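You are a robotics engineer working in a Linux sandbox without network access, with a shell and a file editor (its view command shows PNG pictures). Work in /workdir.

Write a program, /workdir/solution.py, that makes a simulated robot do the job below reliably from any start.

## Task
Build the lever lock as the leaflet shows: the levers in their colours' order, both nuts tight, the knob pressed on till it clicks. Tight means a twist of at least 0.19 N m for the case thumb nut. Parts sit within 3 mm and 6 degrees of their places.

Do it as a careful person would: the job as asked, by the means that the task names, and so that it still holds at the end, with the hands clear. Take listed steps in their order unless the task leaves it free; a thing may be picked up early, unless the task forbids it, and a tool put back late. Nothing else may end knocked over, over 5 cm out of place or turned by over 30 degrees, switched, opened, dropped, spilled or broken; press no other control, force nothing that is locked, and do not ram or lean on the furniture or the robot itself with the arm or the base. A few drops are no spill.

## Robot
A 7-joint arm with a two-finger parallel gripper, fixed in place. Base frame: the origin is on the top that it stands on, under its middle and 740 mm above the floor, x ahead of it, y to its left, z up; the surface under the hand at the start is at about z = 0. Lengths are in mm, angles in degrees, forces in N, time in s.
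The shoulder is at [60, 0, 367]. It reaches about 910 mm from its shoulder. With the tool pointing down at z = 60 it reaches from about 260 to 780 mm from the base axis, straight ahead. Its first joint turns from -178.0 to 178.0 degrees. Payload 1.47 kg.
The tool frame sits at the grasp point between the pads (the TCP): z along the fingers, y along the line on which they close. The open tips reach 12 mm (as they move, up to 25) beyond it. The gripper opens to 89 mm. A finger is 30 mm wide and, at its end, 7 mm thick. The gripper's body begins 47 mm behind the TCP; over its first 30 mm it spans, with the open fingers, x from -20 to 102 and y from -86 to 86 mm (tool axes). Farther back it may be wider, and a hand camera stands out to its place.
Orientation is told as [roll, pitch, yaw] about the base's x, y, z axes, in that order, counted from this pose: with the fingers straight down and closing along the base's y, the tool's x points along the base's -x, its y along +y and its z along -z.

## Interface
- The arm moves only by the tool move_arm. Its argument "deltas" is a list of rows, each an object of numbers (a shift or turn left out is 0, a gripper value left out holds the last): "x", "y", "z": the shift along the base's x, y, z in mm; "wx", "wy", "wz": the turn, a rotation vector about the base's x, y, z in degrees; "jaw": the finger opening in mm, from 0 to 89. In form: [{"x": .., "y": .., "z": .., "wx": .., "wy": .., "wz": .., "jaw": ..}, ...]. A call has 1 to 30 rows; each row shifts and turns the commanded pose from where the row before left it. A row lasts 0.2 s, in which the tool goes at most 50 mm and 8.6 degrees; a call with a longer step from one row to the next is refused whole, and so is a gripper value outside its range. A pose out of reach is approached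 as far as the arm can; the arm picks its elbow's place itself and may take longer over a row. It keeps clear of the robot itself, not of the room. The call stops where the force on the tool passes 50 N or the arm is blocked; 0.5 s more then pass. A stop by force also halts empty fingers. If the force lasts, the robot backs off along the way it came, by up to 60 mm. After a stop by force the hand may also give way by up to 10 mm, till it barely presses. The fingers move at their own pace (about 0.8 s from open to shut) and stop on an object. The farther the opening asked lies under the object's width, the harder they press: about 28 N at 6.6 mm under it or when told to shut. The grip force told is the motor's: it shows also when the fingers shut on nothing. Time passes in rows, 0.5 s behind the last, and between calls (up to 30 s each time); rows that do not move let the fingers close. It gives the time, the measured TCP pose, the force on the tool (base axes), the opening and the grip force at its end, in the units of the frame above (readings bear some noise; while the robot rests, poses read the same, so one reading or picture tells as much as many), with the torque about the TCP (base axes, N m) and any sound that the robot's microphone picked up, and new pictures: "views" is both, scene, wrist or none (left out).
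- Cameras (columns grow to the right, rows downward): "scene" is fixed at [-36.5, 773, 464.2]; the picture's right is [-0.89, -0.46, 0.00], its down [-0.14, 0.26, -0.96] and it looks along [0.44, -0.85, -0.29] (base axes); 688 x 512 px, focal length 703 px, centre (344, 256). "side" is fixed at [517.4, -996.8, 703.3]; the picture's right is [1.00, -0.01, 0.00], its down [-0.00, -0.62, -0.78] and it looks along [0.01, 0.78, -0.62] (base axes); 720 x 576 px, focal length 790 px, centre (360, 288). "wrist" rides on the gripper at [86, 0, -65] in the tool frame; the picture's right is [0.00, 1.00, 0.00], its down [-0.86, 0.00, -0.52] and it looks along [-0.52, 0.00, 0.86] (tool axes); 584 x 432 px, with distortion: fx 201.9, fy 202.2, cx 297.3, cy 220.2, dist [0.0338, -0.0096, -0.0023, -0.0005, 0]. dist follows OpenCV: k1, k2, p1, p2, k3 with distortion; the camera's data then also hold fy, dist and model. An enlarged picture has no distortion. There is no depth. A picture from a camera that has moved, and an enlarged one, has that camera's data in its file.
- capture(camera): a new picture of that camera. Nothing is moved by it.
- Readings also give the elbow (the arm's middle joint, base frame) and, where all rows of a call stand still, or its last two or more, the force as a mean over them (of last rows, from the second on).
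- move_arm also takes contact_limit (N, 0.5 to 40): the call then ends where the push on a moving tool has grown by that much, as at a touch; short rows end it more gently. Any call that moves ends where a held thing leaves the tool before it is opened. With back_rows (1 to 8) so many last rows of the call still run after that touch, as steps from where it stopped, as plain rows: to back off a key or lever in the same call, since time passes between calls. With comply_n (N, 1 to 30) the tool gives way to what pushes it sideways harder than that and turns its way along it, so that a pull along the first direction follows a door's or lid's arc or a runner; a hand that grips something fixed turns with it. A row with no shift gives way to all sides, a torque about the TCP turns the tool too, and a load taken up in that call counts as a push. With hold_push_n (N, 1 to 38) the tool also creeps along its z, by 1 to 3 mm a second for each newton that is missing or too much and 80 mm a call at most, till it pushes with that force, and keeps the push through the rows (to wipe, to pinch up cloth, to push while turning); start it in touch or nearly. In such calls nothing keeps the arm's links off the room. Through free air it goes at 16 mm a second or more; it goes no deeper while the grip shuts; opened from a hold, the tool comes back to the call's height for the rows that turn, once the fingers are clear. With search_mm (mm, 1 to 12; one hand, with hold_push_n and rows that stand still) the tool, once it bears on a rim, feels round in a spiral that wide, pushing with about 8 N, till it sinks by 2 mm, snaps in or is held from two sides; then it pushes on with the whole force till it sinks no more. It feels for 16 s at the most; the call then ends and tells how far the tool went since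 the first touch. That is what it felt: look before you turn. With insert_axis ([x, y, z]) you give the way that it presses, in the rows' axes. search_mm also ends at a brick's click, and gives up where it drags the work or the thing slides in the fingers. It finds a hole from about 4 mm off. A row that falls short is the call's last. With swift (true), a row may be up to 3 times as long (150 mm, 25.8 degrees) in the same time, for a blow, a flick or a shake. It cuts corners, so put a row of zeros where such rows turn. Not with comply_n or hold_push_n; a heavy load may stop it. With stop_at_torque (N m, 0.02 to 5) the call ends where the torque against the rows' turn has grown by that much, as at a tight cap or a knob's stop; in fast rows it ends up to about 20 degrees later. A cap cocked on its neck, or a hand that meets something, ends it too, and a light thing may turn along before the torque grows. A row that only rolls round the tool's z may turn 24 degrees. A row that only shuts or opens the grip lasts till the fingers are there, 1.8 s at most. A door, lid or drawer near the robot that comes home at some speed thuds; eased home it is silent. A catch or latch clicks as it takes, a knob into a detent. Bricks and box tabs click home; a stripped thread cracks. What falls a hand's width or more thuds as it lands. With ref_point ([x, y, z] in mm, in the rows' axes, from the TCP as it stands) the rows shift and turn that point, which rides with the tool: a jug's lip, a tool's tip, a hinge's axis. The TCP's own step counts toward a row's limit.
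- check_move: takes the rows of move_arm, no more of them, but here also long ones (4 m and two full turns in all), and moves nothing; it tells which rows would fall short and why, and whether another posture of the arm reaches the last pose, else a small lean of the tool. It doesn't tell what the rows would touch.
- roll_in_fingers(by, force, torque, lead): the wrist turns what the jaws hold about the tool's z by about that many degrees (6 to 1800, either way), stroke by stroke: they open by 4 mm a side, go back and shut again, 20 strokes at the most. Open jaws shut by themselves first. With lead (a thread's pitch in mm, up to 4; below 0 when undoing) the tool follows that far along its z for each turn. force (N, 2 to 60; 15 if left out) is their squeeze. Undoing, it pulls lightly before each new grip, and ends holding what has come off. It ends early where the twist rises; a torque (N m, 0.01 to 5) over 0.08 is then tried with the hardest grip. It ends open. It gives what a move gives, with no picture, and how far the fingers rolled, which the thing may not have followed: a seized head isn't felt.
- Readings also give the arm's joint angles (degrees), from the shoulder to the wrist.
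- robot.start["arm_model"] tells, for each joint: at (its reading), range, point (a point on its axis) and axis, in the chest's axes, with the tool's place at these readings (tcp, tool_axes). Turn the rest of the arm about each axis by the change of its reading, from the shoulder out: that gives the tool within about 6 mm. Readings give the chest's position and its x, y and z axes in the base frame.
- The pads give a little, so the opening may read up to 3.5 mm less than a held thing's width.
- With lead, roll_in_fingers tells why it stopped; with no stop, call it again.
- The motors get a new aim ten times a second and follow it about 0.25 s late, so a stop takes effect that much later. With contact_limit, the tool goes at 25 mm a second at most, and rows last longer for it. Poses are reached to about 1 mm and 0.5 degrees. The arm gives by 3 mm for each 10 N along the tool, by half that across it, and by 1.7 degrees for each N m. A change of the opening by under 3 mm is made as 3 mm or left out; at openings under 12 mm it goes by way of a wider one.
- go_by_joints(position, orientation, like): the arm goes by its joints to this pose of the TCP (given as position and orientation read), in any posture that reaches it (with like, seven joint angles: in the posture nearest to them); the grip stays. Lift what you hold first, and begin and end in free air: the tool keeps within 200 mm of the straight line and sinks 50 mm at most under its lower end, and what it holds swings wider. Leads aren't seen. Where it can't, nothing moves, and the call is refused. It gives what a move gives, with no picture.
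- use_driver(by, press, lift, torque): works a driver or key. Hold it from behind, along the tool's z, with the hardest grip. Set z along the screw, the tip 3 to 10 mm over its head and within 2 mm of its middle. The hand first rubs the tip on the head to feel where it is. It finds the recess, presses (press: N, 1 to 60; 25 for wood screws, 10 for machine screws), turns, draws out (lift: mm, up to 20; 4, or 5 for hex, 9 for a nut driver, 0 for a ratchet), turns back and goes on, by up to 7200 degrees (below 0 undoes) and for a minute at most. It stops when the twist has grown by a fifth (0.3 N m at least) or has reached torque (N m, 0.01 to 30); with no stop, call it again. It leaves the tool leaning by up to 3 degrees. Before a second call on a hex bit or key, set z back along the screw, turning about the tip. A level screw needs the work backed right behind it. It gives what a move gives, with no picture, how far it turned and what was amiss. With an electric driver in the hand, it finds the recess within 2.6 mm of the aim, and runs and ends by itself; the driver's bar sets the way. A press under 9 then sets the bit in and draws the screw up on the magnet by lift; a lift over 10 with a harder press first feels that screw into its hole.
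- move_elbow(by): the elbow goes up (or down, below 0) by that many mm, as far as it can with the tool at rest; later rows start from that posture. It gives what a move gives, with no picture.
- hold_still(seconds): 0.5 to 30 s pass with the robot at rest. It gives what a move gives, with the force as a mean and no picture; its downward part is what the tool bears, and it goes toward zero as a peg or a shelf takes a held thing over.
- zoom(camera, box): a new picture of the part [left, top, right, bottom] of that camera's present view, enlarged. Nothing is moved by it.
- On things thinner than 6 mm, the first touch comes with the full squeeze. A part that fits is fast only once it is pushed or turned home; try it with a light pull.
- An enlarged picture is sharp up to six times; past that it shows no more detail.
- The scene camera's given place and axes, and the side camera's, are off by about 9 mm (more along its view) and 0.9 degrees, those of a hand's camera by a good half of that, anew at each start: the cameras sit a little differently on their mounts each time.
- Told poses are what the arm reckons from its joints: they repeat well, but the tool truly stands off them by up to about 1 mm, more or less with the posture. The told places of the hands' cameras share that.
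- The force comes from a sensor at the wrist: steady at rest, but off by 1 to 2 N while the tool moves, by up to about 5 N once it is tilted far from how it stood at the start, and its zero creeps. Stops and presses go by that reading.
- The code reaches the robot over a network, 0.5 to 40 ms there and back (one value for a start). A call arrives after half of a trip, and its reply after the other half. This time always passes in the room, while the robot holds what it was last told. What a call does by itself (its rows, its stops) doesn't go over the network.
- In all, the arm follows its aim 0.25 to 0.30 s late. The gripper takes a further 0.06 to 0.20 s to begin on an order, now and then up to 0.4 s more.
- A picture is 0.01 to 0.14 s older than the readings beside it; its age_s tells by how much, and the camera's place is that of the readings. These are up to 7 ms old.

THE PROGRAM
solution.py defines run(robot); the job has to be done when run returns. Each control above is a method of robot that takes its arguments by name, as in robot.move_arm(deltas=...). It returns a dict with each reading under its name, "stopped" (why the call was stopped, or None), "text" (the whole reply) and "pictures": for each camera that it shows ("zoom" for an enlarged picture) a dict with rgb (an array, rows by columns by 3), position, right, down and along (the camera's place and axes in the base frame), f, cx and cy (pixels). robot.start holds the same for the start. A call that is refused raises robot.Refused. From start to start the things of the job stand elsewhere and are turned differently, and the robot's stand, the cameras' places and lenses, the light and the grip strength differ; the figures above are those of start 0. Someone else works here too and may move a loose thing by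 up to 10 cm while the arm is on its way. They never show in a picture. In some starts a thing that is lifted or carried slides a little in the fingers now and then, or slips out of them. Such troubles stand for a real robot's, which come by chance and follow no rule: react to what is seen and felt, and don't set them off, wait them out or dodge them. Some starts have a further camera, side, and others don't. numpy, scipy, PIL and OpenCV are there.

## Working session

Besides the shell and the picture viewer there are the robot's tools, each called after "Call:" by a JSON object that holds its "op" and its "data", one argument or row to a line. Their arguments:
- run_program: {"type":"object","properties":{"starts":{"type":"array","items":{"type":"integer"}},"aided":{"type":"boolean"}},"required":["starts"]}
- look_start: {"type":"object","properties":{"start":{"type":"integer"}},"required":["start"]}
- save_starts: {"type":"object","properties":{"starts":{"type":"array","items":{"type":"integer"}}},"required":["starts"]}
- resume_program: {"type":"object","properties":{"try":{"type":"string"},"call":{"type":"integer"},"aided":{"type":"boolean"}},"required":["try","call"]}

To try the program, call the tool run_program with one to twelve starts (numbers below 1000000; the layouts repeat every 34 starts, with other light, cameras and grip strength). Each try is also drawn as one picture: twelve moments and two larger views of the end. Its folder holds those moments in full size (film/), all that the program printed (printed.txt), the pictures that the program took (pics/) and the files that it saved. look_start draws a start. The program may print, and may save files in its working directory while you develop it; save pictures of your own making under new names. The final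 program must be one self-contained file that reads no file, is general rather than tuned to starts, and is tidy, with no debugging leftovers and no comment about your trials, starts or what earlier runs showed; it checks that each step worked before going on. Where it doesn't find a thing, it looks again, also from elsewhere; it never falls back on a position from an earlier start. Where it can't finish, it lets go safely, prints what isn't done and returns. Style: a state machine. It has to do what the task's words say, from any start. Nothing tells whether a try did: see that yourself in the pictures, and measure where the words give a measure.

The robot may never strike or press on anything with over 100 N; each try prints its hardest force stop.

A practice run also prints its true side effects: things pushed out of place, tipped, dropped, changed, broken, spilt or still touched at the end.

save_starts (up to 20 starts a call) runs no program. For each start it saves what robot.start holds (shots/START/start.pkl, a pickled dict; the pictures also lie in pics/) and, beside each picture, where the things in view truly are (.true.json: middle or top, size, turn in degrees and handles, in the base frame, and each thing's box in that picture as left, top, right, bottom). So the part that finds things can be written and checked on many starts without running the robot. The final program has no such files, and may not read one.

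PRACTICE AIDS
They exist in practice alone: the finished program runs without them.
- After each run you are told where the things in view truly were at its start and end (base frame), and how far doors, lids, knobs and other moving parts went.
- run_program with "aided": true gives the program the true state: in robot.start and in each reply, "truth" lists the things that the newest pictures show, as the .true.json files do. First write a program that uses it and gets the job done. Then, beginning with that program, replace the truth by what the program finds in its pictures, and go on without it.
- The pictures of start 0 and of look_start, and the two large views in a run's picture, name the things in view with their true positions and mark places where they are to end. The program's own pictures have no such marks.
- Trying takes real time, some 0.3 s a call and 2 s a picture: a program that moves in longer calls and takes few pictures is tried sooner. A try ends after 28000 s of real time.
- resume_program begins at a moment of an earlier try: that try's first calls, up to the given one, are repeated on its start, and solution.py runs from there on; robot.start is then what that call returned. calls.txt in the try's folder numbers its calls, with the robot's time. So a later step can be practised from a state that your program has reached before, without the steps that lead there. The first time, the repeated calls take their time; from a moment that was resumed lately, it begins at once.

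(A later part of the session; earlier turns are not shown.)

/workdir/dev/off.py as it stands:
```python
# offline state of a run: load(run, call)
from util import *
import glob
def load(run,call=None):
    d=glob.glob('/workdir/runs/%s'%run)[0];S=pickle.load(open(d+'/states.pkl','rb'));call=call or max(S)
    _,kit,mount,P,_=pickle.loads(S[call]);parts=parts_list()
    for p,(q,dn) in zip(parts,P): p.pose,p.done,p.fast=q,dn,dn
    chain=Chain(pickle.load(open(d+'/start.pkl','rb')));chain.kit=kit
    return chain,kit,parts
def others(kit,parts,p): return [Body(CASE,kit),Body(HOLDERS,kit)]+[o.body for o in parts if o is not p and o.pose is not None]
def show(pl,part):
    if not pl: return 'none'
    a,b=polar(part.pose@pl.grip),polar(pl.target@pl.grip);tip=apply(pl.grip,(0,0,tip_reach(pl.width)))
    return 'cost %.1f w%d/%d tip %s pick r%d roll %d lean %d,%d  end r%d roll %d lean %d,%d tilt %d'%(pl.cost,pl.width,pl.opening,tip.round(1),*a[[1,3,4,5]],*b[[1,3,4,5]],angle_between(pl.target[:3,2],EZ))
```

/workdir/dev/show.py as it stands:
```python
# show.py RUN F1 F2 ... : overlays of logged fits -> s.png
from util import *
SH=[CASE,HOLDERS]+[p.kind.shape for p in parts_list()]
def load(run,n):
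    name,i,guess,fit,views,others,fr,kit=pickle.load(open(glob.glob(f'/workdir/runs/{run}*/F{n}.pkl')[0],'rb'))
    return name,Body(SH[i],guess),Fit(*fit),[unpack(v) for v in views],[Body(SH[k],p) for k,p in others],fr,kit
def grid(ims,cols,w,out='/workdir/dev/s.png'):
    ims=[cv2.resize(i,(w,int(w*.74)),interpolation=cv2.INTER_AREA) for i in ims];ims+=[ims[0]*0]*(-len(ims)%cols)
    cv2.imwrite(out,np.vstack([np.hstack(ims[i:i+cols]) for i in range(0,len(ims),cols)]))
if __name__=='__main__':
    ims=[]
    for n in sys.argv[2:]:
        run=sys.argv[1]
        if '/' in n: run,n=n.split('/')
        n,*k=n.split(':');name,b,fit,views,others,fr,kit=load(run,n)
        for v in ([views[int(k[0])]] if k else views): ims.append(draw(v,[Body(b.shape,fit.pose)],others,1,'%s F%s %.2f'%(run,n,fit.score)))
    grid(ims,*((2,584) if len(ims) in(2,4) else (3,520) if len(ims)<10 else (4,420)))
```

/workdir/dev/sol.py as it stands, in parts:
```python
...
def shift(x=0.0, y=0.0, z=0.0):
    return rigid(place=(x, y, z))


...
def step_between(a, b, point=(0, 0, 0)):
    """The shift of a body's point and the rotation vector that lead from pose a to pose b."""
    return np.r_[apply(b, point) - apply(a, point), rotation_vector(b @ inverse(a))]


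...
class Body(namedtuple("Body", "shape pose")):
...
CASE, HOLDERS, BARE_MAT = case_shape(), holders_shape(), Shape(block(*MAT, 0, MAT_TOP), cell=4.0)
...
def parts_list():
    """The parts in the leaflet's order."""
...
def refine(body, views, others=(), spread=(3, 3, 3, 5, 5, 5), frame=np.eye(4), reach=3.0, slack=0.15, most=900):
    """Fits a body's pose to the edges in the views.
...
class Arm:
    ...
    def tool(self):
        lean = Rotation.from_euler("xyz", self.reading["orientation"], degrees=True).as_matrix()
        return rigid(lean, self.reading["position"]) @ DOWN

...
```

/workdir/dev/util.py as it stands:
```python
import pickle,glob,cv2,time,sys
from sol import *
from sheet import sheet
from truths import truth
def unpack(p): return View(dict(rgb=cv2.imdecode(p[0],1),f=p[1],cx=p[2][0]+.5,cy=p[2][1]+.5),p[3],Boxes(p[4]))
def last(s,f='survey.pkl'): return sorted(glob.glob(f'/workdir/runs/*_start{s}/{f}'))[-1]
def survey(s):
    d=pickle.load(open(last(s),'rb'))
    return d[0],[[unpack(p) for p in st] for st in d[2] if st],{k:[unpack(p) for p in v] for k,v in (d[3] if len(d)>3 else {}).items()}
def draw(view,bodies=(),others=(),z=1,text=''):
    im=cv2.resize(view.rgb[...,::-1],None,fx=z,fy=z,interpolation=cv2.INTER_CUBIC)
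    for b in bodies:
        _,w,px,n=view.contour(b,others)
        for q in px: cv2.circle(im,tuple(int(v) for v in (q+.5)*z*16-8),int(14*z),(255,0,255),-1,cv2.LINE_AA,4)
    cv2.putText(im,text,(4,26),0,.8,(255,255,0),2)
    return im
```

```bash
cd /workdir && dev/S 029 && for s in 35 37 43 46 59 63 64 65; do echo -n "$s mem "; grep '^==' runs/029_start$s/log.txt | tail -1 | awk '{print $NF}'; done | tr '\n' ' '; dev/L 029_start64 | grep -n -E '!!|plan|follower|yellow' | cut -c1-160 | head -90
```

```text
029_start35 real 1331 curtai:epiii second:epiiiiit
029_start37 real 1564 follow:epii curtai:epii latch:ep!339 Seepiiiii second:epiiiiit
029_start43 real 1355 cover:epii first :epiit key:epii
029_start46 real 1355 dead:epii curtai:epii spindl:epii key:epii
029_start59 real 1429 dead:epii
029_start63 real 1257 curtai:epii cover:epiii second:epiit knob:epTepik key:epie
029_start64 real 1837 yellow:ep!167 epi follow:eeep!351 ep!386 ep!418 Sep!505 epTepi first :ep!703 epTepTepit key:epii
029_start65 real 1381 curtai:epii latch:epiii
35 mem 357 37 mem 378 43 mem 366 46 mem 373 59 mem 362 63 mem 358 64 mem 448 65 mem 365 4:  plan seat cost 3.7 w26/37 tip [6.0 0.0 0.7] pick r272 roll -89 lean -10,0  end r461 roll 6 lean 1,9 tilt 0
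11:  plan seat cost 3.2 w28/36 tip [45.0 0.0 -2.3] pick r231 roll 32 lean 5,8  end r453 roll 6 lean 1,9 tilt 0
17:  F11 yellow lever 0.61 seen 530 [-0.3 -0.2 -0.8 0.0 0.0 0.3] at [-251.1 -63.4 20.7] tilt 0.0
18:  plan seat cost 3.7 w28/36 tip [48.0 0.0 -1.7] pick r201 roll 2 lean 0,19  end r460 roll 6 lean 2,19 tilt 0
19:  F12 hand yellow lever 0.60 seen 165 [-0.1 0.1 -0.0 0.1 -0.1 0.8] at [-251.4 -63.9 37.2] tilt 0.2
20:!! FAILURE the yellow lever slipped
21:  F13 yellow lever 0.63 seen 509 [0.1 -0.2 -0.8 -0.0 0.1 -0.0] at [-162.5 -58.4 12.8] tilt 0.0
22:  plan seat cost 5.4 w28/34 tip [33.0 0.0 3.2] pick r271 roll 1 lean 0,10  end r441 roll 6 lean 1,9 tilt 0
23:  F14 hand yellow lever 0.65 seen 195 [-0.0 0.4 -0.1 0.2 -0.0 1.6] at [-163.3 -58.6 25.0] tilt 0.1
24:  F15 hand yellow lever 0.68 seen 193 [0.0 0.2 -0.1 0.1 0.0 0.1] at [5.5 -23.9 73.3] tilt 0.4
25:  F16 hand yellow lever 0.69 seen 195 [0.1 -0.5 -0.0 0.1 0.0 0.1] at [4.9 -24.1 64.6] tilt 0.1
27:  F17 seat yellow lever 0.67 seen 207 [-0.2 0.1 0.4 0.1 0.2 0.3] at [4.8 -23.9 41.9] tilt 0.2
29:  plan seat cost 3.1 w28/36 tip [51.0 0.0 -0.3] pick r271 roll 42 lean 6,7  end r459 roll 6 lean 1,9 tilt 0
36:  plan seat cost 3.3 w28/36 tip [48.0 0.0 -1.7] pick r207 roll -13 lean -4,19  end r460 roll 6 lean 2,19 tilt 0
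43:  plan seat cost 3.3 w28/36 tip [45.0 0.0 -1.7] pick r209 roll 18 lean 6,18  end r457 roll 6 lean 2,19 tilt 0
49:  F33 follower 0.65 seen 294 [0.1 0.4 -0.5 0.0 -0.0 0.1] at [289.0 -186.7 13.2] tilt 0.0
50:  plan seat cost 1.7 w20/31 tip [0.0 0.0 11.4] pick r720 roll 115 lean 9,-4  end r392 roll 105 lean 9,-2 tilt 0
51:  F34 follower 0.08 seen 184 [9.4 -19.4 -2.8 -40.7 101.7 105.6] at [298.4 -206.1 10.4] tilt 88.7
52:  F35 follower 0.68 seen 296 [0.1 -0.2 -0.6 0.0 0.0 0.3] at [224.7 -240.1 13.4] tilt 0.0
53:  plan seat cost 1.3 w20/31 tip [-0.0 0.0 6.7] pick r670 roll -61 lean 0,0  end r393 roll -74 lean 0,0 tilt 0
54:  F36 hand follower 0.40 seen 65 [17.6 -0.1 1.2 -0.7 39.3 1.0] at [236.2 -227.1 24.0] tilt 39.3
55:!! FAILURE the follower slipped
56:  F37 follower 0.59 seen 257 [0.6 -0.0 -1.0 -0.2 -2.7 -0.4] at [241.5 -193.5 8.0] tilt 89.9
57:  plan TABLE cost 14.2 w20/28 tip [0.0 -0.0 12.0] pick r669 roll -22 lean -18,2  end r604 roll 104 lean -55,14 tilt 22
58:  F38 hand follower 0.65 seen 109 [0.1 0.7 -0.0 -0.7 -0.1 0.4] at [241.1 -194.6 20.4] tilt 90.1
59:!! FAILURE the follower slipped
60:  F39 follower 0.62 seen 246 [-0.1 0.2 -0.4 0.1 0.6 0.1] at [161.1 -81.1 19.2] tilt 89.9
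61:  plan TABLE cost 11.2 w20/27 tip [3.0 0.0 14.1] pick r578 roll -110 lean -22,-23  end r589 roll 104 lean -58,15 tilt 0
62:!! FAILURE the fingers met something on their way to the follower
63:== survey follower call 422 real 599 mem 389
64:  F40 follower 0.61 seen 258 [-0.1 0.4 -0.6 0.6 -0.2 0.1] at [161.1 -80.9 19.0] tilt 89.7
65:  plan TABLE cost 11.4 w20/31 tip [5.2 3.0 6.6] pick r591 roll 60 lean -42,-3  end r606 roll 70 lean 32,11 tilt 15
66:  F41 hand follower 0.67 seen 92 [0.0 0.5 0.0 0.0 -0.1 -0.9] at [160.4 -81.3 31.2] tilt 89.2
67:!! FAILURE the follower slipped
68:  F42 follower 0.67 seen 266 [-0.2 -0.1 0.2 -0.6 1.7 0.1] at [158.7 -81.3 19.3] tilt 90.0
69:  plan TABLE cost 11.3 w20/27 tip [2.6 1.5 12.1] pick r588 roll -118 lean -33,0  end r593 roll -80 lean 51,-8 tilt 7
70:  F43 hand follower 0.66 seen 120 [-0.2 -0.1 -0.2 0.3 -0.1 -1.2] at [157.7 -81.7 41.8] tilt 89.9
71:  F44 hand follower 0.68 seen 113 [0.2 0.8 -0.3 0.0 0.1 -0.1] at [169.3 -100.4 72.4] tilt 7.5
72:  F45 follower 0.62 seen 294 [-0.6 -1.6 -0.1 0.5 -0.3 -1.5] at [170.0 -101.1 24.5] tilt 0.0
73:  plan seat cost 1.6 w20/31 tip [1.6 -5.8 13.4] pick r596 roll 28 lean 4,8  end r393 roll -89 lean -10,0 tilt 0
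74:  F46 hand follower 0.73 seen 86 [-0.2 0.6 -0.2 0.6 0.0 0.0] at [170.4 -101.7 37.3] tilt 0.8
75:  F47 hand follower 0.72 seen 83 [-0.5 -0.8 -0.2 -0.2 -0.1 -1.2] at [-43.1 25.2 85.3] tilt 0.2
76:  F48 hand follower 0.72 seen 74 [-0.5 0.0 -0.1 0.1 -0.1 0.0] at [-41.6 25.8 56.1] tilt 0.4
78:  F49 seat follower 0.75 seen 98 [0.4 -0.3 0.3 -0.1 0.1 -0.7] at [-41.6 25.7 46.8] tilt 0.1
80:  plan seat cost 1.2 w18/29 tip [0.0 9.0 5.7] pick r648 roll 1 lean 0,0  end r443 roll -78 lean 0,0 tilt 0
87:  plan seat cost 3.3 w10/21 tip [5.0 0.0 0.7] pick r359 roll -141 lean 0,0  end r471 roll 13 lean 0,0 tilt 0
94:  plan seat cost 2.4 w30/41 tip [-0.0 -3.0 23.7] pick r552 roll -28 lean 0,0  end r517 roll 97 lean 0,0 tilt 0
101:  plan seat cost 0.8 w24/35 tip [8.0 4.0 4.8] pick r683 roll 12 lean 0,0  end r435 roll 10 lean 0,0 tilt 0
108:  plan seat cost 1.3 w24/35 tip [0.0 0.0 1.7] pick r433 roll 26 lean 0,0  end r479 roll -149 lean 0,0 tilt 0
110:!! FAILURE the first nut slipped
112:  plan TABLE cost 20.2 w24/35 tip [2.3 8.7 -0.9] pick r482 roll -117 lean 53,27  end r537 roll 98 lean 22,-3 tilt 97
116:  plan TABLE cost 9.9 w24/35 tip [0.8 2.9 5.1] pick r538 roll -77 lean -29,2  end r534 roll 41 lean -14,-16 tilt 37
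120:  plan seat cost 1.0 w24/35 tip [0.0 0.0 1.7] pick r535 roll -10 lean 0,0  end r479 roll -149 lean 0,0 tilt 0
127:  plan seat cost 3.5 w24/33 tip [0.0 9.0 1.7] pick r503 roll -102 lean 48,14  end r357 roll -149 lean 0,0 tilt 0
128:  plan seat cost 3.6 w24/31 tip [3.1 11.6 1.7] pick r506 roll -87 lean 48,14  end r355 roll -149 lean 0,0 tilt 0
129:  plan seat cost 4.1 w24/35 tip [6.0 10.4 7.7] pick r510 roll -73 lean 48,14  end r355 roll -148 lean 0,0 tilt 0
136:  plan seat cost 0.8 w11/22 tip [0.0 0.0 35.7] pick r469 roll -9 lean 0,0  end r393 roll 15 lean 0,0 tilt 0
143:  plan seat cost 1.3 w46/57 tip [0.0 0.0 18.7] pick r707 roll 7 lean 0,0  end r393 roll 0 lean 0,0 tilt 0
151:  plan seat cost 0.7 w6/17 tip [0.0 0.0 56.7] pick r534 roll -5 lean 0,0  end r441 roll 10 lean 0,0 tilt 0
```

View /workdir/runs/029_start64/film.png

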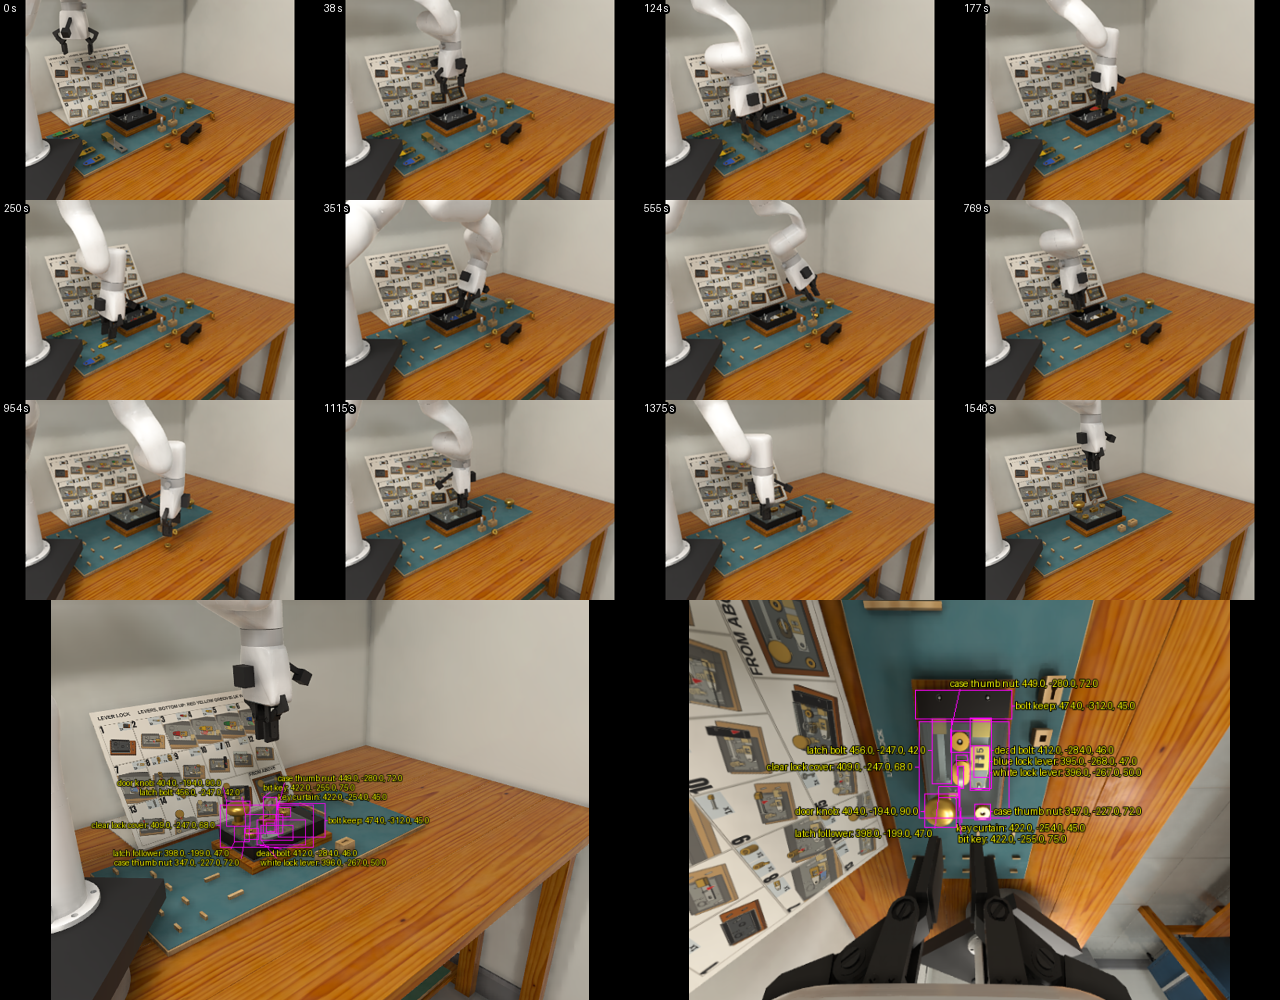

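```bash
cd /workdir && dev/L 029_start64 340 352 190 | grep -v miss; echo ....; dev/L 029_start64 376 387 190| grep -v miss; echo ....;  dev/L 029_start64 412 420 190| grep -v miss; echo ....; dev/L 029_start64 495 506 190| grep -v miss; echo ...;  dev/L 029_start64 695 704 190| grep -v miss; echo; dev/L 029_start37 330 342 190 | grep -v miss; python3 dev/show.py 029_start64 36 38 41 40:0
```

```text
== verify yellow lever call 214 real 341 mem 352
F17 fit_in_seat yellow lever score 0.67 seen 207 moved [-0.2 0.1 0.4 0.1 0.2 0.3] at [4.8 -23.9 41.9] tilt 0.2
== seated yellow lever call 215 real 341 mem 352
== next_part yellow lever call 215 real 341 mem 352
== inspect green lever call 215 real 341 mem 352
== choose_grip green lever call 221 real 348 mem 352
== approach green lever call 221 real 348 mem 352
plan seat cost 3.1 w28/36 tip [51.0 0.0 -0.3] pick r271 roll 42 lean 6,7  end r459 roll 6 lean 1,9 tilt 0
== pick green lever call 224 real 352 mem 352
#342 t467 n24 d[11.9 -39.7 -15.1] -> [206.2 -245.3 95.2] F[0.2 -0.1 0.4] M[0.05 0.03 -0.01] w88.8 j[-77 46 17 100 -29 20 -116] 
F35 best_fit follower score 0.68 seen 296 moved [0.1 -0.2 -0.6 0.0 0.0 0.3] at [224.7 -240.1 13.4] tilt 0.0
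#345 t472 n14 d[24.6 -9.3 -12.1] -> [229.8 -233.7 83.0] F[0.2 0.0 0.2] M[0.02 0.03 0.01] w30.5 j[-63 58 6 69 -6 53 -59] 
#347 t474 n7 d[0.0 0.2 -26.3] c=4 -> [229.9 -234.4 56.9] F[0.3 0.2 0.2] M[0.0 0.03 0.01] w30.5 j[-62 61 5 69 -6 50 -58] 
#348 t477 n11 d[0.1 0.0 -25.0] c=3 -> [230.0 -234.2 32.1] F[0.4 0.1 0.3] M[0.01 0.06 0.02] w30.5 j[-62 64 5 68 -6 48 -58] 
#349 t478 n1 d[0.0 0.0 0.0] -> [230.0 -234.2 32.1] F[0.2 0.1 0.6] M[0.0 0.02 0.01] w20.0 
#350 t480 n4 d[0.0 0.0 12.2] c=25 -> [229.9 -234.5 43.8] F[0.4 0.1 0.2] M[0.03 0.07 0.01] w20.0 
F36 fit_in_hand follower score 0.40 seen 65 moved [17.6 -0.1 1.2 -0.7 39.3 1.0] at [236.2 -227.1 24.0] tilt 39.3
....
== verify green lever call 240 real 378 mem 352
F22 fit_in_seat green lever score 0.62 seen 192 moved [0.3 0.4 0.2 0.0 0.2 -0.2] at [5.3 -23.6 44.7] tilt 0.2
== seated green lever call 241 real 378 mem 352
== next_part green lever call 241 real 378 mem 352
== inspect blue lever call 241 real 378 mem 352
== choose_grip blue lever call 248 real 387 mem 352
== approach blue lever call 248 real 387 mem 352
plan seat cost 3.3 w28/36 tip [48.0 0.0 -1.7] pick r207 roll -13 lean -4,19  end r460 roll 6 lean 2,19 tilt 0
#377 t502 n16 d[39.0 -2.3 -15.3] -> [223.4 -200.0 91.1] F[0.1 0.2 0.2] M[0.0 0.02 -0.01] w88.8 j[-72 47 16 98 -29 20 -116] 
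F37 best_fit follower score 0.59 seen 257 moved [0.6 -0.0 -1.0 -0.2 -2.7 -0.4] at [241.5 -193.5 8.0] tilt 89.9
#380 t511 n20 d[30.8 8.7 -1.1] -> [238.6 -172.5 89.4] F[0.2 0.4 0.0] M[-0.03 0.02 0.01] w28.4 j[-41 62 -13 64 -7 60 -12] 
#382 t514 n8 d[0.2 0.4 -31.6] c=4 -> [238.2 -171.4 57.9] F[0.0 0.1 0.4] M[0.02 -0.02 0.01] w28.4 j[-41 66 -13 61 -7 59 -11] 
#383 t516 n11 d[-3.5 -6.1 -24.0] c=3 -> [239.4 -178.6 34.3] F[-0.1 0.1 0.4] M[0.02 -0.05 0.01] w28.4 j[-42 70 -13 59 -7 58 -11] 
#384 t518 n1 d[0.0 0.0 0.0] -> [239.4 -178.7 34.3] F[0.0 -0.2 0.2] M[0.01 0.0 0.01] w19.7 
#385 t519 n4 d[0.0 0.0 12.0] c=25 -> [239.0 -179.3 46.2] F[0.4 0.4 -0.4] M[-0.03 0.04 0.01] w19.7 
F38 fit_in_hand follower score 0.65 seen 109 moved [0.1 0.7 -0.0 -0.7 -0.1 0.4] at [241.1 -194.6 20.4] tilt 90.1
....
== release blue lever call 264 real 418 mem 355
#413 t544 n11 d[-25.0 1.6 11.6] -> [170.5 -41.6 125.3] F[0.0 0.2 0.3] M[0.02 0.01 -0.01] w88.8 j[-43 32 1 117 -7 14 145] 
F39 best_fit follower score 0.62 seen 246 moved [-0.1 0.2 -0.4 0.1 0.6 0.1] at [161.1 -81.1 19.2] tilt 89.9
#416 t555 n30 d[-30.7 -7.1 -3.5] -> [153.0 -69.2 123.3] F[0.0 0.5 0.2] M[-0.01 0.0 0.02] w27.3 j[-52 31 10 116 -73 27 -21] 
#417 t557 n6 d[-3.2 -0.6 -30.0] -> [150.9 -71.4 92.4] F[0.0 0.2 0.7] M[0.06 -0.01 0.01] w27.3 j[-52 36 11 115 -81 29 -36] 
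#419 t558 n6 d[0.9 -0.3 -22.3] c=4 -> [152.1 -71.0 69.9] F[-0.2 0.1 0.1] M[0.03 -0.03 0.01] w27.3 j[-50 39 9 113 -84 29 -32] 
#420 t561 n12 d[5.6 -2.1 -24.3] c=3 -> [156.4 -69.0 52.7] F[-0.1 -0.1 0.5] M[0.1 -0.04 0.02] w27.3 j[-49 42 9 110 -86 28 -30] stopped in row 11: TOUCH; the commanded pose now lies on the row
....
== next_part follower call 337 real 503 mem 355
== inspect follower call 337 real 503 mem 355
#496 t664 n21 d[-233.6 30.7 137.2] -> [-16.1 -215.3 239.4] F[-0.1 0.7 0.6] M[-0.09 -0.02 0.0] w88.3 j[67 1 -131 133 1 47 -1] 
#497 t667 go_by_ n0 d[0.0 0.0 0.0] -> [-15.4 -215.7 239.8] F[0.1 0.3 0.9] M[-0.02 0.03 0.02] w88.3 j[90 1 -154 133 0 48 -0] 
#499 t671 n12 d[243.5 -29.2 -147.5] -> [177.1 -63.7 92.6] F[0.0 0.0 0.8] M[0.09 -0.05 0.0] w30.8 j[129 -55 -152 86 -70 75 114] 
#501 t673 n6 d[-0.3 0.1 -22.8] c=4 -> [176.9 -64.0 69.8] F[-0.1 0.1 1.0] M[0.1 -0.09 0.03] w30.8 j[129 -58 -152 85 -71 73 115] 
#502 t676 n12 d[-6.4 2.5 -24.1] c=3 -> [170.5 -66.8 45.4] F[-0.1 0.2 1.0] M[0.07 -0.07 0.03] w30.8 j[127 -60 -150 86 -75 73 118] 
#503 t677 n1 d[0.0 0.0 0.0] -> [170.5 -66.8 45.3] F[-0.1 0.4 1.0] M[0.05 -0.07 0.03] w20.0 
#504 t679 n4 d[0.0 0.0 12.3] c=25 -> [170.5 -66.9 57.4] F[0.0 0.1 0.3] M[0.1 -0.06 0.0] w20.0 
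F41 fit_in_hand follower score 0.67 seen 92 moved [0.0 0.5 0.0 0.0 -0.1 -0.9] at [160.4 -81.3 31.2] tilt 89.2
...
== next_part follower call 528 real 700 mem 448
== inspect follower call 528 real 700 mem 448
#697 t962 n29 d[4.1 12.3 -7.5] -> [-9.9 -208.8 83.6] F[-0.2 0.4 1.0] M[-0.03 -0.03 -0.01] w35.6 j[-36 25 -25 135 26 24 8] 
#699 t964 n8 d[-0.1 -0.1 -31.2] c=4 -> [-9.5 -208.4 51.7] F[-0.6 0.4 1.4] M[-0.04 -0.1 0.01] w35.6 j[-39 30 -20 134 30 20 4] 
#700 t967 n11 d[-0.6 -0.3 -24.6] c=3 -> [-11.0 -209.3 26.5] F[-0.6 0.9 1.4] M[-0.12 -0.09 0.02] w35.6 j[-42 34 -17 132 33 18 2] 
#701 t968 n1 d[0.0 0.0 0.0] -> [-11.0 -209.3 26.6] F[-0.4 1.0 1.4] M[-0.12 -0.07 0.02] w24.3 
#702 t969 n4 d[0.0 0.0 12.0] c=25 -> [-10.2 -209.2 39.3] F[-0.5 0.9 0.6] M[-0.11 -0.07 -0.01] w24.3 
F71 fit_in_hand first nut score 0.63 seen 78 moved [-0.2 1.2 -0.2 0.8 -0.3 -0.0] at [-10.0 -209.9 19.8] tilt 0.9

== release green lever call 199 real 335 mem 350
== verify green lever call 202 real 340 mem 350
F20 fit_in_seat green lever score 0.61 seen 200 moved [-0.2 0.0 0.2 -0.0 0.1 0.0] at [4.8 -24.0 44.7] tilt 0.1
== seated green lever call 203 real 340 mem 350
== next_part green lever call 203 real 340 mem 350
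== inspect blue lever call 203 real 340 mem 350
#332 t438 n8 d[-116.3 127.3 1.0] -> [-158.2 13.2 117.7] F[0.2 0.3 0.4] M[-0.03 0.03 0.01] w88.8 j[-38 -4 21 164 4 19 -56] 
#335 t444 n28 d[57.9 41.1 -14.1] -> [-146.5 83.5 103.1] F[0.4 0.2 0.5] M[-0.02 0.05 0.01] w88.8 j[-21 7 12 155 -5 18 140] 
F43 best_fit latch bolt score 0.64 seen 490 moved [-0.1 -0.0 -0.2 0.1 -0.1 -0.1] at [-149.2 70.0 20.3] tilt 0.1
#338 t452 n28 d[-6.9 -3.3 -17.8] -> [-150.4 76.7 86.6] F[0.2 0.3 0.3] M[-0.02 0.01 0.02] w21.3 j[-44 15 35 149 -36 29 -22] 
#340 t454 n6 d[0.3 -1.2 -22.4] c=4 -> [-149.5 76.8 64.2] F[0.3 0.3 0.5] M[-0.01 0.02 0.01] w21.3 j[-43 21 32 147 -44 28 -16] 
#341 t457 n12 d[-0.1 -0.7 -25.2] c=3 -> [-148.4 75.9 38.7] F[0.3 0.4 0.3] M[-0.03 0.01 0.02] w21.3 j[-39 26 26 144 -52 26 -9] 
#342 t458 n1 d[0.0 0.0 0.0] -> [-148.4 75.9 38.7] F[0.2 0.3 0.4] M[-0.02 0.0 0.01] w0.0 
!! FAILURE the fingers did not close on the latch bolt
```

View /workdir/dev/s.png

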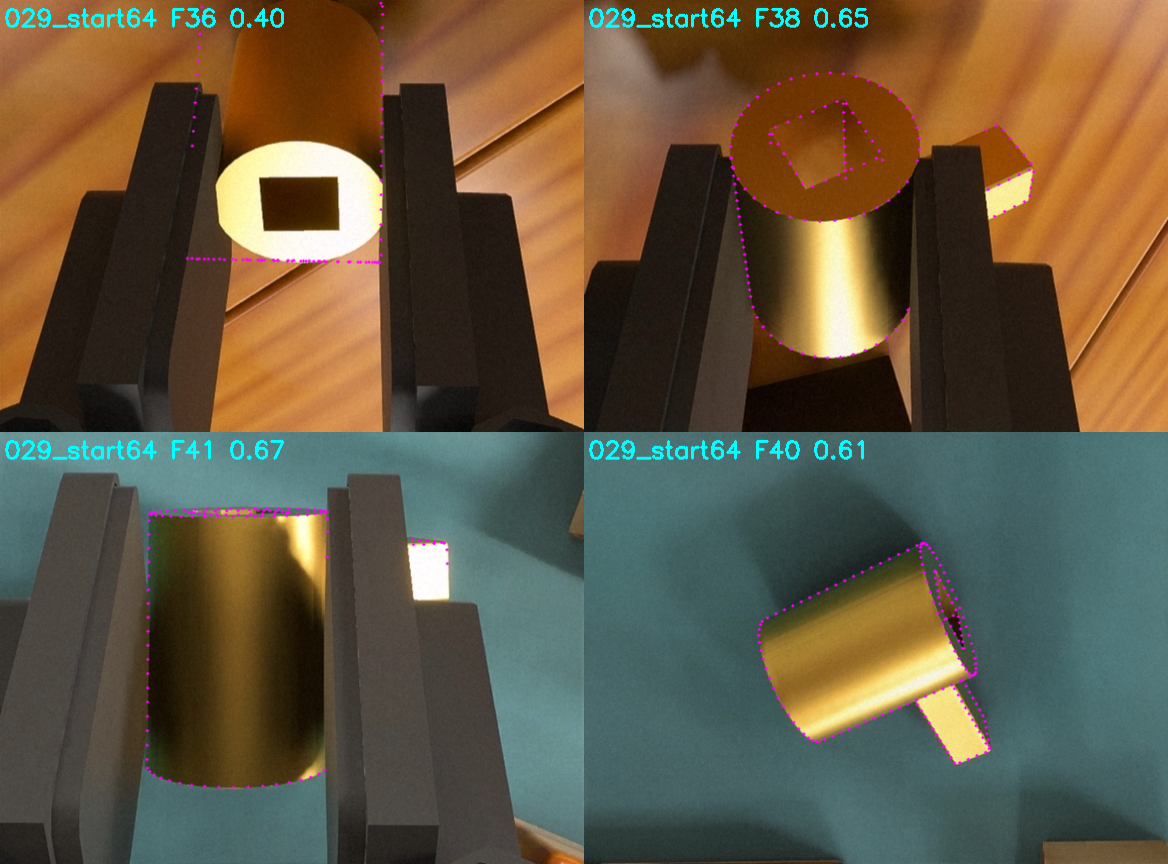

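```bash
cd /workdir && sed -i 's/n=\$(NF-2)}/n=$(NF-4)}/' dev/L && grep -h go_by runs/029*/log.txt | cut -c1-170; dev/L 029_start64 422 497 220 | grep -E ' j\[' | sed 's/F\[.*j\[/j[/' | head -24; dev/L 029_start37 | grep -A3 'latch bolt 0' | cut -c1-140 | head; dev/L 029_start64 351 356 200 | grep '#'; dev/L 029_start64 386 390 200 | grep '#';  dev/L 029_start64 505 510 200 | grep '#'; dev/L 029_start64 703 708 200 | grep '#'; dev/L 029_start64 167 172 200 | grep '#'
```

```text
    #175 t226 go_by_ n0 d[0.0 0.0 0.0] -> [-1.1 -212.8 239.8] F[0.1 0.4 0.0] M[-0.06 0.01 0.01] w30.0 j[88 1 -146 133 1 47 -1] 
    #226 t290 go_by_ n0 d[0.0 0.0 0.0] -> [57.1 -191.2 239.2] F[0.2 -0.5 0.6] M[0.08 0.02 0.01] w29.9 j[100 1 -141 133 1 48 -0] 
    #270 t358 go_by_ n0 d[0.0 0.0 0.0] -> [-15.3 -215.8 240.1] F[0.2 0.4 0.5] M[-0.04 0.04 0.01] w30.0 j[95 1 -159 133 0 48 -0] 
    #298 t401 go_by_ n0 d[0.0 0.0 0.0] -> [-15.4 -215.3 239.8] F[0.0 0.0 -0.3] M[0.02 -0.01 0.02] w40.0 j[82 1 -147 133 1 48 -1] 
    #303 t412 go_by_ n0 d[0.0 0.0 0.0] -> [-15.8 -215.4 239.4] F[0.5 -0.1 -0.1] M[0.05 0.07 0.01] w88.8 j[74 1 -138 133 1 48 -1] 
    #308 t425 go_by_ n0 d[0.0 0.0 0.0] -> [-15.6 -215.9 239.9] F[0.1 0.0 0.1] M[0.01 0.02 0.01] w88.8 j[69 1 -133 133 1 48 -1] 
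    #313 t439 go_by_ n0 d[0.0 0.0 0.0] -> [-15.8 -215.9 240.6] F[0.0 0.1 -0.1] M[0.01 0.0 0.01] w31.3 j[-45 -1 -20 133 -0 48 -0] 
    #455 t592 go_by_ n0 d[0.0 0.0 0.0] -> [-15.6 -215.2 239.7] F[0.0 0.4 0.6] M[-0.04 0.0 0.0] w88.3 j[80 1 -145 133 0 48 -0] 
    #463 t604 go_by_ n0 d[0.0 0.0 0.0] -> [-15.4 -215.3 239.7] F[0.0 0.5 0.4] M[-0.05 0.0 -0.01] w88.3 j[75 1 -139 133 1 48 -0] 
    #471 t614 go_by_ n0 d[0.0 0.0 0.0] -> [-15.3 -215.3 240.2] F[-0.5 0.6 0.2] M[-0.07 -0.08 0.01] w88.3 j[69 1 -134 133 1 48 -0] 
    #479 t623 go_by_ n0 d[0.0 0.0 0.0] -> [-15.6 -215.9 239.8] F[-0.1 0.3 0.6] M[-0.02 -0.01 0.0] w88.3 j[83 1 -148 133 1 48 -0] 
    #487 t642 go_by_ n0 d[0.0 0.0 0.0] -> [-15.5 -215.3 239.6] F[0.2 0.7 0.5] M[-0.09 0.02 -0.01] w88.3 j[76 1 -141 133 1 48 -1] 
    #492 t651 go_by_ n0 d[0.0 0.0 0.0] -> [-15.3 -215.8 240.2] F[0.2 0.5 0.7] M[-0.06 0.04 0.02] w88.3 j[73 1 -138 133 1 48 -1] 
    #497 t667 go_by_ n0 d[0.0 0.0 0.0] -> [-15.4 -215.7 239.8] F[0.1 0.3 0.9] M[-0.02 0.03 0.02] w88.3 j[90 1 -154 133 0 48 -0] 
    #510 t687 go_by_ n0 d[0.0 0.0 0.0] -> [-15.5 -215.7 240.4] F[0.2 0.5 0.6] M[-0.07 0.03 0.0] w0.0 j[-32 -1 -33 133 -0 48 0] 
    #262 t358 go_by_ n0 d[0.0 0.0 0.0] -> [56.0 -192.1 239.7] F[0.2 0.4 0.0] M[-0.05 0.03 0.02] w29.9 j[94 1 -135 133 1 48 -1] 
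#422 t566 n15 d[0.0 0.0 67.7] c=25 -> [155.6 -69.2 120.0] j[-52 32 11 115 -76 30 -41] 
#424 t570 n14 d[-192.5 311.3 139.6] -> [-200.8 13.7 259.5] j[-21 -46 -2 166 -2 61 -95] 
#430 t575 n13 d[-153.2 -145.3 0.1] -> [-205.4 -197.9 260.3] j[-24 -61 -47 161 -41 75 -60] 
#435 t576 move_e n0 d[0.0 0.0 0.0] by=250 -> [-205.4 -197.8 260.2] j[-24 -61 -47 161 -41 75 -60]  out of reach, approached as far as the arm can:row 1
#437 t578 n8 d[107.5 -123.7 -0.1] -> [-41.9 -208.9 260.2] j[14 -29 -74 135 -34 59 -68] 
#443 t581 n10 d[167.1 144.1 -0.0] -> [-26.9 11.3 259.7] j[40 -23 -70 136 -27 55 -73] 
#449 t584 n8 d[118.5 -105.5 0.1] -> [132.0 20.8 260.2] j[96 -35 -120 99 -33 66 -72] 
#454 t589 n21 d[-271.6 -62.5 -20.0] -> [-15.0 -216.0 239.8] j[63 1 -128 133 2 47 -1] 
#455 t592 go_by_ n0 d[0.0 0.0 0.0] -> [-15.6 -215.2 239.7] j[80 1 -145 133 0 48 -0] 
#457 t596 n19 d[107.3 -85.3 20.4] -> [120.9 -200.2 261.2] j[83 -27 -135 101 -22 61 -78] 
#462 t601 n18 d[-107.2 85.5 -20.8] -> [-15.5 -215.3 240.0] j[75 1 -140 133 1 47 -0] 
#463 t604 go_by_ n0 d[0.0 0.0 0.0] -> [-15.4 -215.3 239.7] j[75 1 -139 133 1 48 -0] 
#465 t607 n12 d[222.3 -171.5 20.4] -> [262.9 -179.4 260.4] j[109 -58 -139 48 -34 83 -35] 
#470 t611 n11 d[-222.3 171.5 -20.2] -> [-15.8 -216.1 240.4] j[70 1 -134 133 1 48 -0] 
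#471 t614 go_by_ n0 d[0.0 0.0 0.0] -> [-15.3 -215.3 240.2] j[69 1 -134 133 1 48 -0] 
#473 t617 n12 d[293.0 -65.9 -1.7] -> [238.4 -54.0 237.9] j[103 -38 -139 96 -36 41 22] 
#478 t620 n11 d[-293.4 65.8 1.8] -> [-15.7 -216.0 239.9] j[66 1 -130 133 1 48 -1] 
#479 t623 go_by_ n0 d[0.0 0.0 0.0] -> [-15.6 -215.9 239.8] j[83 1 -148 133 1 48 -0] 
#481 t627 n14 d[362.6 3.9 20.3] -> [237.6 44.1 259.8] j[125 -50 -144 63 -28 75 13] 
#486 t638 n13 d[-362.4 -3.9 -20.0] -> [-15.8 -215.3 239.9] j[77 1 -141 133 1 48 -1] 
#487 t642 go_by_ n0 d[0.0 0.0 0.0] -> [-15.5 -215.3 239.6] j[76 1 -141 133 1 48 -1] 
#489 t644 n10 d[200.0 -10.5 -110.4] -> [133.0 -81.5 129.0] j[108 -48 -145 86 -26 70 16] 
#491 t648 n11 d[-200.1 10.3 110.9] -> [-15.7 -216.0 240.6] j[74 1 -138 133 1 48 -1] 
#492 t651 go_by_ n0 d[0.0 0.0 0.0] -> [-15.3 -215.8 240.2] j[73 1 -138 133 1 48 -1] 
  F43 latch bolt 0.64 seen 490 [-0.1 -0.0 -0.2 0.1 -0.1 -0.1] at [-149.2 70.0 20.3] tilt 0.1
  plan seat cost 2.4 w10/21 tip [2.0 0.0 3.4] pick r337 roll -53 lean -7,5  end r487 roll 18 lean 3,9 tilt 0
!! FAILURE the fingers did not close on the latch bolt
== survey latch bolt call 344 real 520 mem 353
  F44 latch bolt 0.05 seen 501 [1.8 -0.6 3.3 -96.6 46.4 96.9] at [-147.2 68.9 23.1] tilt 90.0
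  F45 latch bolt 0.54 seen 594 [0.0 -0.3 0.2 0.0 -0.0 0.0] at [-196.9 8.2 20.5] tilt 0.1
  plan seat cost 2.8 w10/21 tip [2.0 0.0 3.4] pick r263 roll -58 lean -8,5  end r487 roll 18 lean 3,9 tilt 0
  F46 hand latch bolt 0.66 seen 137 [-0.6 0.0 0.5 0.4 -0.2 -0.1] at [-197.1 6.8 32.6] tilt 0.6
  F47 hand latch bolt 0.66 seen 138 [-0.3 -0.7 -0.2 -0.1 0.1 -0.1] at [32.8 34.8 82.4] tilt 0.4
  F48 hand latch bolt 0.73 seen 133 [-0.0 -0.1 0.2 -0.2 -0.1 -0.0] at [33.0 34.0 72.0] tilt 0.4
#353 t482 n21 d[-3.3 379.2 61.9] -> [173.0 -139.7 126.6] F[0.6 0.3 0.2] M[0.01 0.07 0.03] w0.0 j[-52 41 4 92 -16 51 -51] stopped in row 7: the held thing left the tool; the commanded pose is now the m
#354 t483 n2 d[0.0 0.0 0.0] c=25 -> [173.0 -140.3 126.8] F[0.3 0.2 0.0] M[0.0 0.06 0.01] w0.0 
#356 t486 n8 d[-90.5 41.9 109.0] -> [79.6 -173.9 235.3] F[0.3 0.2 -0.1] M[-0.01 0.03 0.0] w88.8 j[-61 14 4 116 -1 51 -47] 
#388 t524 n21 d[33.6 111.7 39.4] -> [184.7 -75.9 86.6] F[0.5 0.0 0.6] M[0.07 -0.04 -0.02] w0.0 j[-8 83 -47 51 -2 84 119] stopped in row 19: the held thing left the tool; the commanded pose is now the 
#389 t525 n2 d[0.0 0.0 0.0] c=25 -> [184.7 -76.1 86.5] F[0.0 -0.1 0.1] M[0.04 -0.02 0.0] w0.0 
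#390 t526 move_e n0 d[0.0 0.0 0.0] by=250 -> [185.0 -75.7 86.7] F[-0.2 -0.2 0.2] M[0.09 -0.04 -0.01] w0.0 j[-25 75 -7 49 -40 91 133]  out of reach, approached as far as the arm can:row 1
#507 t680 n15 d[-30.7 -49.2 31.4] -> [172.0 -74.9 100.2] F[-0.6 0.0 0.6] M[0.07 -0.11 0.05] w0.0 j[119 -53 -144 90 -68 71 111] stopped in row 4: the held thing left the tool; the commanded pose is now
#508 t681 n2 d[0.0 0.0 0.0] c=25 -> [171.9 -75.1 100.1] F[0.3 0.4 0.8] M[0.04 -0.01 0.02] w0.0 
#509 t685 n14 d[-232.0 33.6 139.8] -> [-15.8 -215.0 239.8] F[0.2 0.5 0.7] M[-0.06 0.02 0.01] w0.0 j[34 5 -99 133 6 48 -5] 
#510 t687 go_by_ n0 d[0.0 0.0 0.0] -> [-15.5 -215.7 240.4] F[0.2 0.5 0.6] M[-0.07 0.03 0.0] w0.0 j[-32 -1 -33 133 -0 48 0] 
#705 t972 n30 d[183.7 95.9 72.8] -> [10.0 -171.4 95.7] F[-0.3 0.9 0.9] M[-0.13 -0.05 -0.01] w0.0 j[-38 22 -18 134 16 25 -20] stopped in row 8: the held thing left the tool; the commanded pose is now t
#706 t972 n2 d[0.0 0.0 0.0] c=25 -> [9.9 -171.8 95.7] F[-0.3 0.8 0.9] M[-0.09 -0.04 0.01] w0.0 
#708 t976 n8 d[21.2 80.4 140.1] -> [-32.2 -99.3 236.0] F[-0.4 0.3 1.1] M[-0.02 -0.06 0.01] w88.8 j[-27 -8 -22 142 -4 46 3] 
#169 t218 n14 d[209.1 -153.5 56.1] -> [-94.0 -47.9 113.5] F[-0.4 0.6 -0.2] M[-0.05 -0.05 0.01] w0.0 j[12 21 -52 139 23 51 -15] stopped in row 7: the held thing left the tool; the commanded pose is now
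#170 t219 n2 d[0.0 0.0 0.0] c=25 -> [-93.8 -47.7 113.6] F[0.3 0.2 0.0] M[-0.01 0.05 0.02] w0.0 
#172 t222 n8 d[-10.3 92.7 122.3] -> [-166.8 9.9 236.3] F[-0.3 0.3 -0.4] M[-0.02 -0.05 0.0] w88.8 j[10 -43 -38 162 -30 58 24] 
```

```bash
cd /workdir/dev && cat > f7.py <<'E'
from off import *
parts=parts_list();shapes=[CASE,HOLDERS]+[p.kind.shape for p in parts]
f=sys.argv[1];name,si,guess,o,views,oth,tool,kit=pickle.load(open(f,'rb'));V=[unpack(v) for v in views];O=[Body(shapes[i],p) for i,p in oth];sh=shapes[si]
ims=[draw(V[0],[Body(sh,guess)],O,text='guess')]
for sp,r,p in (((0.4, 0.5, 0.3, 1, 1, 2),1.4,guess),((2, 0.5, 2, 1, 6, 3),3,guess),((2, 0.5, 2, 1, 6, 3),3,shift(z=-4)@guess),((4, 2, 4, 3, 10, 10),5,guess),((4, 2, 4, 3, 10, 10),5,shift(z=-4)@guess)):
    g=refine(Body(sh,p),V,O,sp,tool,reach=r);d=step_between(guess,g.pose,sh.middle);print(round(g.score,2),round(g.seen),np.r_[d[:3]@tool[:3,:3],d[3:]@tool[:3,:3]].round(1));ims.append(draw(V[0],[Body(sh,g.pose)],O,text='%.2f'%g.score))
cv2.imwrite('s.png',cv2.resize(np.vstack([np.hstack(ims[:3]),np.hstack(ims[3:6])]),None,fx=.75,fy=.75))
E
python3 f7.py ../runs/029_start64/F36.pkl; grep -h 'fit_in_hand' ../runs/02[59]*/log.txt | awk '{for(i=1;i<=NF;i++) if($i=="score") s=$(i+1); if (s<0.5) print}' | cut -c1-140 | head -30
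```

```text
0.13 97 [ 0.3  0.5  0.1  0.2 -0.7  0.9]
0.13 95 [ 0.6  0.4  1.  -0.4  1.1  1.5]
0.17 94 [ 0.1  0.2  4.2 -0.7  6.9  2.4]
0.17 93 [ 2.4  0.6 -2.3 -1.9 -3.6 -2.9]
0.19 90 [ 0.2 -0.1  5.3 -1.7  9.4  4. ]
  F63 fit_in_hand cover score 0.44 seen 267 moved [0.1 0.3 -0.3 0.1 0.1 0.0] at [238.6 68.5 39.3] tilt 0.2
  F64 fit_in_hand cover score 0.41 seen 267 moved [0.0 -0.1 -0.0 0.0 -0.0 -0.0] at [-0.3 -0.0 92.7] tilt 0.5
  F65 fit_in_hand cover score 0.40 seen 267 moved [0.2 -0.0 0.0 -0.0 0.0 -0.1] at [-0.1 -0.0 85.0] tilt 0.2
  F15 fit_in_hand yellow lever score 0.10 seen 173 moved [-4.0 14.6 -17.9 -1.8 -20.0 -33.2] at [112.7 -291.3 78.3] tilt 20.5
  F60 fit_in_hand cover score 0.49 seen 254 moved [0.1 -0.0 -0.1 -0.0 0.1 0.0] at [237.7 69.1 40.3] tilt 0.1
  F61 fit_in_hand cover score 0.46 seen 254 moved [0.1 -0.0 -0.2 0.0 0.1 0.0] at [0.3 0.4 91.9] tilt 0.1
  F62 fit_in_hand cover score 0.47 seen 255 moved [-0.0 -0.0 -0.1 0.0 -0.1 0.0] at [-0.5 0.4 84.7] tilt 0.1
  F63 fit_in_hand cover score 0.47 seen 254 moved [-0.1 -0.0 -0.0 0.1 -0.2 0.1] at [-0.4 0.0 85.2] tilt 0.3
  F66 fit_in_hand cover score 0.45 seen 264 moved [-0.1 0.4 -0.2 0.1 0.1 0.0] at [0.1 0.3 94.0] tilt 0.0
  F67 fit_in_hand cover score 0.44 seen 257 moved [-0.0 0.0 -0.2 0.1 -0.1 0.0] at [-0.0 0.1 92.7] tilt 0.1
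  F68 fit_in_hand cover score 0.44 seen 264 moved [0.1 -0.1 0.0 -0.0 0.0 -0.0] at [0.1 0.2 84.7] tilt 0.1
  F68 fit_in_hand cover score 0.49 seen 265 moved [-0.0 0.2 0.0 0.1 -0.0 -0.0] at [0.2 -0.4 85.6] tilt 0.4
  F101 fit_in_hand key score 0.47 seen 95 moved [-0.2 0.1 0.0 0.1 -0.3 0.0] at [13.7 3.2 120.9] tilt 0.2
  F103 fit_in_hand key score 0.48 seen 97 moved [0.8 0.1 -0.2 -0.0 2.3 -0.0] at [15.1 4.1 120.9] tilt 2.1
  F54 fit_in_hand cover score 0.46 seen 260 moved [-0.1 -0.1 -0.0 -0.1 -0.0 0.1] at [0.2 0.4 92.0] tilt 0.4
  F55 fit_in_hand cover score 0.44 seen 260 moved [0.1 0.0 0.0 0.0 0.0 -0.0] at [0.0 -0.1 84.9] tilt 0.2
  F56 fit_in_hand keep score 0.49 seen 244 moved [0.2 0.2 0.1 -0.2 0.2 0.0] at [91.7 0.3 87.1] tilt 0.4
  F61 fit_in_hand cover score 0.47 seen 254 moved [0.2 -0.0 0.0 -0.0 0.0 -0.0] at [-0.0 -0.1 92.4] tilt 0.0
  F62 fit_in_hand cover score 0.47 seen 254 moved [-0.2 -0.0 0.0 0.0 0.0 0.0] at [-0.5 0.1 85.4] tilt 0.1
  F51 fit_in_hand cover score 0.47 seen 254 moved [-0.1 0.6 -0.5 0.2 0.1 0.1] at [238.3 70.1 40.4] tilt 0.1
  F52 fit_in_hand cover score 0.47 seen 252 moved [0.0 0.2 0.1 0.1 0.0 0.0] at [0.2 -0.8 92.5] tilt 0.2
  F53 fit_in_hand cover score 0.46 seen 252 moved [0.0 -0.1 -0.0 -0.1 -0.0 -0.0] at [0.3 -0.5 84.9] tilt 0.1
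  F54 fit_in_hand cover score 0.46 seen 253 moved [-0.1 0.1 -0.0 0.1 -0.1 0.0] at [0.4 0.4 84.9] tilt 0.3
  F54 fit_in_hand cover score 0.48 seen 232 moved [-0.0 -0.2 0.2 -0.0 -0.0 0.0] at [-0.5 0.1 92.4] tilt 0.0
  F55 fit_in_hand cover score 0.49 seen 233 moved [-0.0 0.1 -0.0 -0.1 0.0 0.0] at [-0.5 -0.2 85.4] tilt 0.1
  F55 fit_in_hand cover score 0.47 seen 270 moved [0.2 -0.0 -0.4 0.1 0.1 0.0] at [238.4 70.0 40.1] tilt 0.2
  F56 fit_in_hand cover score 0.45 seen 267 moved [-0.0 0.1 -0.2 -0.1 0.1 -0.0] at [0.5 0.6 92.6] tilt 0.1
  F57 fit_in_hand cover score 0.44 seen 268 moved [-0.1 -0.1 0.1 -0.0 -0.0 0.0] at [-0.4 0.1 84.7] tilt 0.1
  F72 fit_in_hand spindle score 0.49 seen 76 moved [-0.1 0.4 0.0 0.4 0.3 -0.4] at [-42.0 33.6 98.4] tilt 0.5
  F52 fit_in_hand cover score 0.45 seen 266 moved [-0.1 0.2 -0.3 0.2 0.1 0.0] at [238.3 69.7 40.4] tilt 0.2
```

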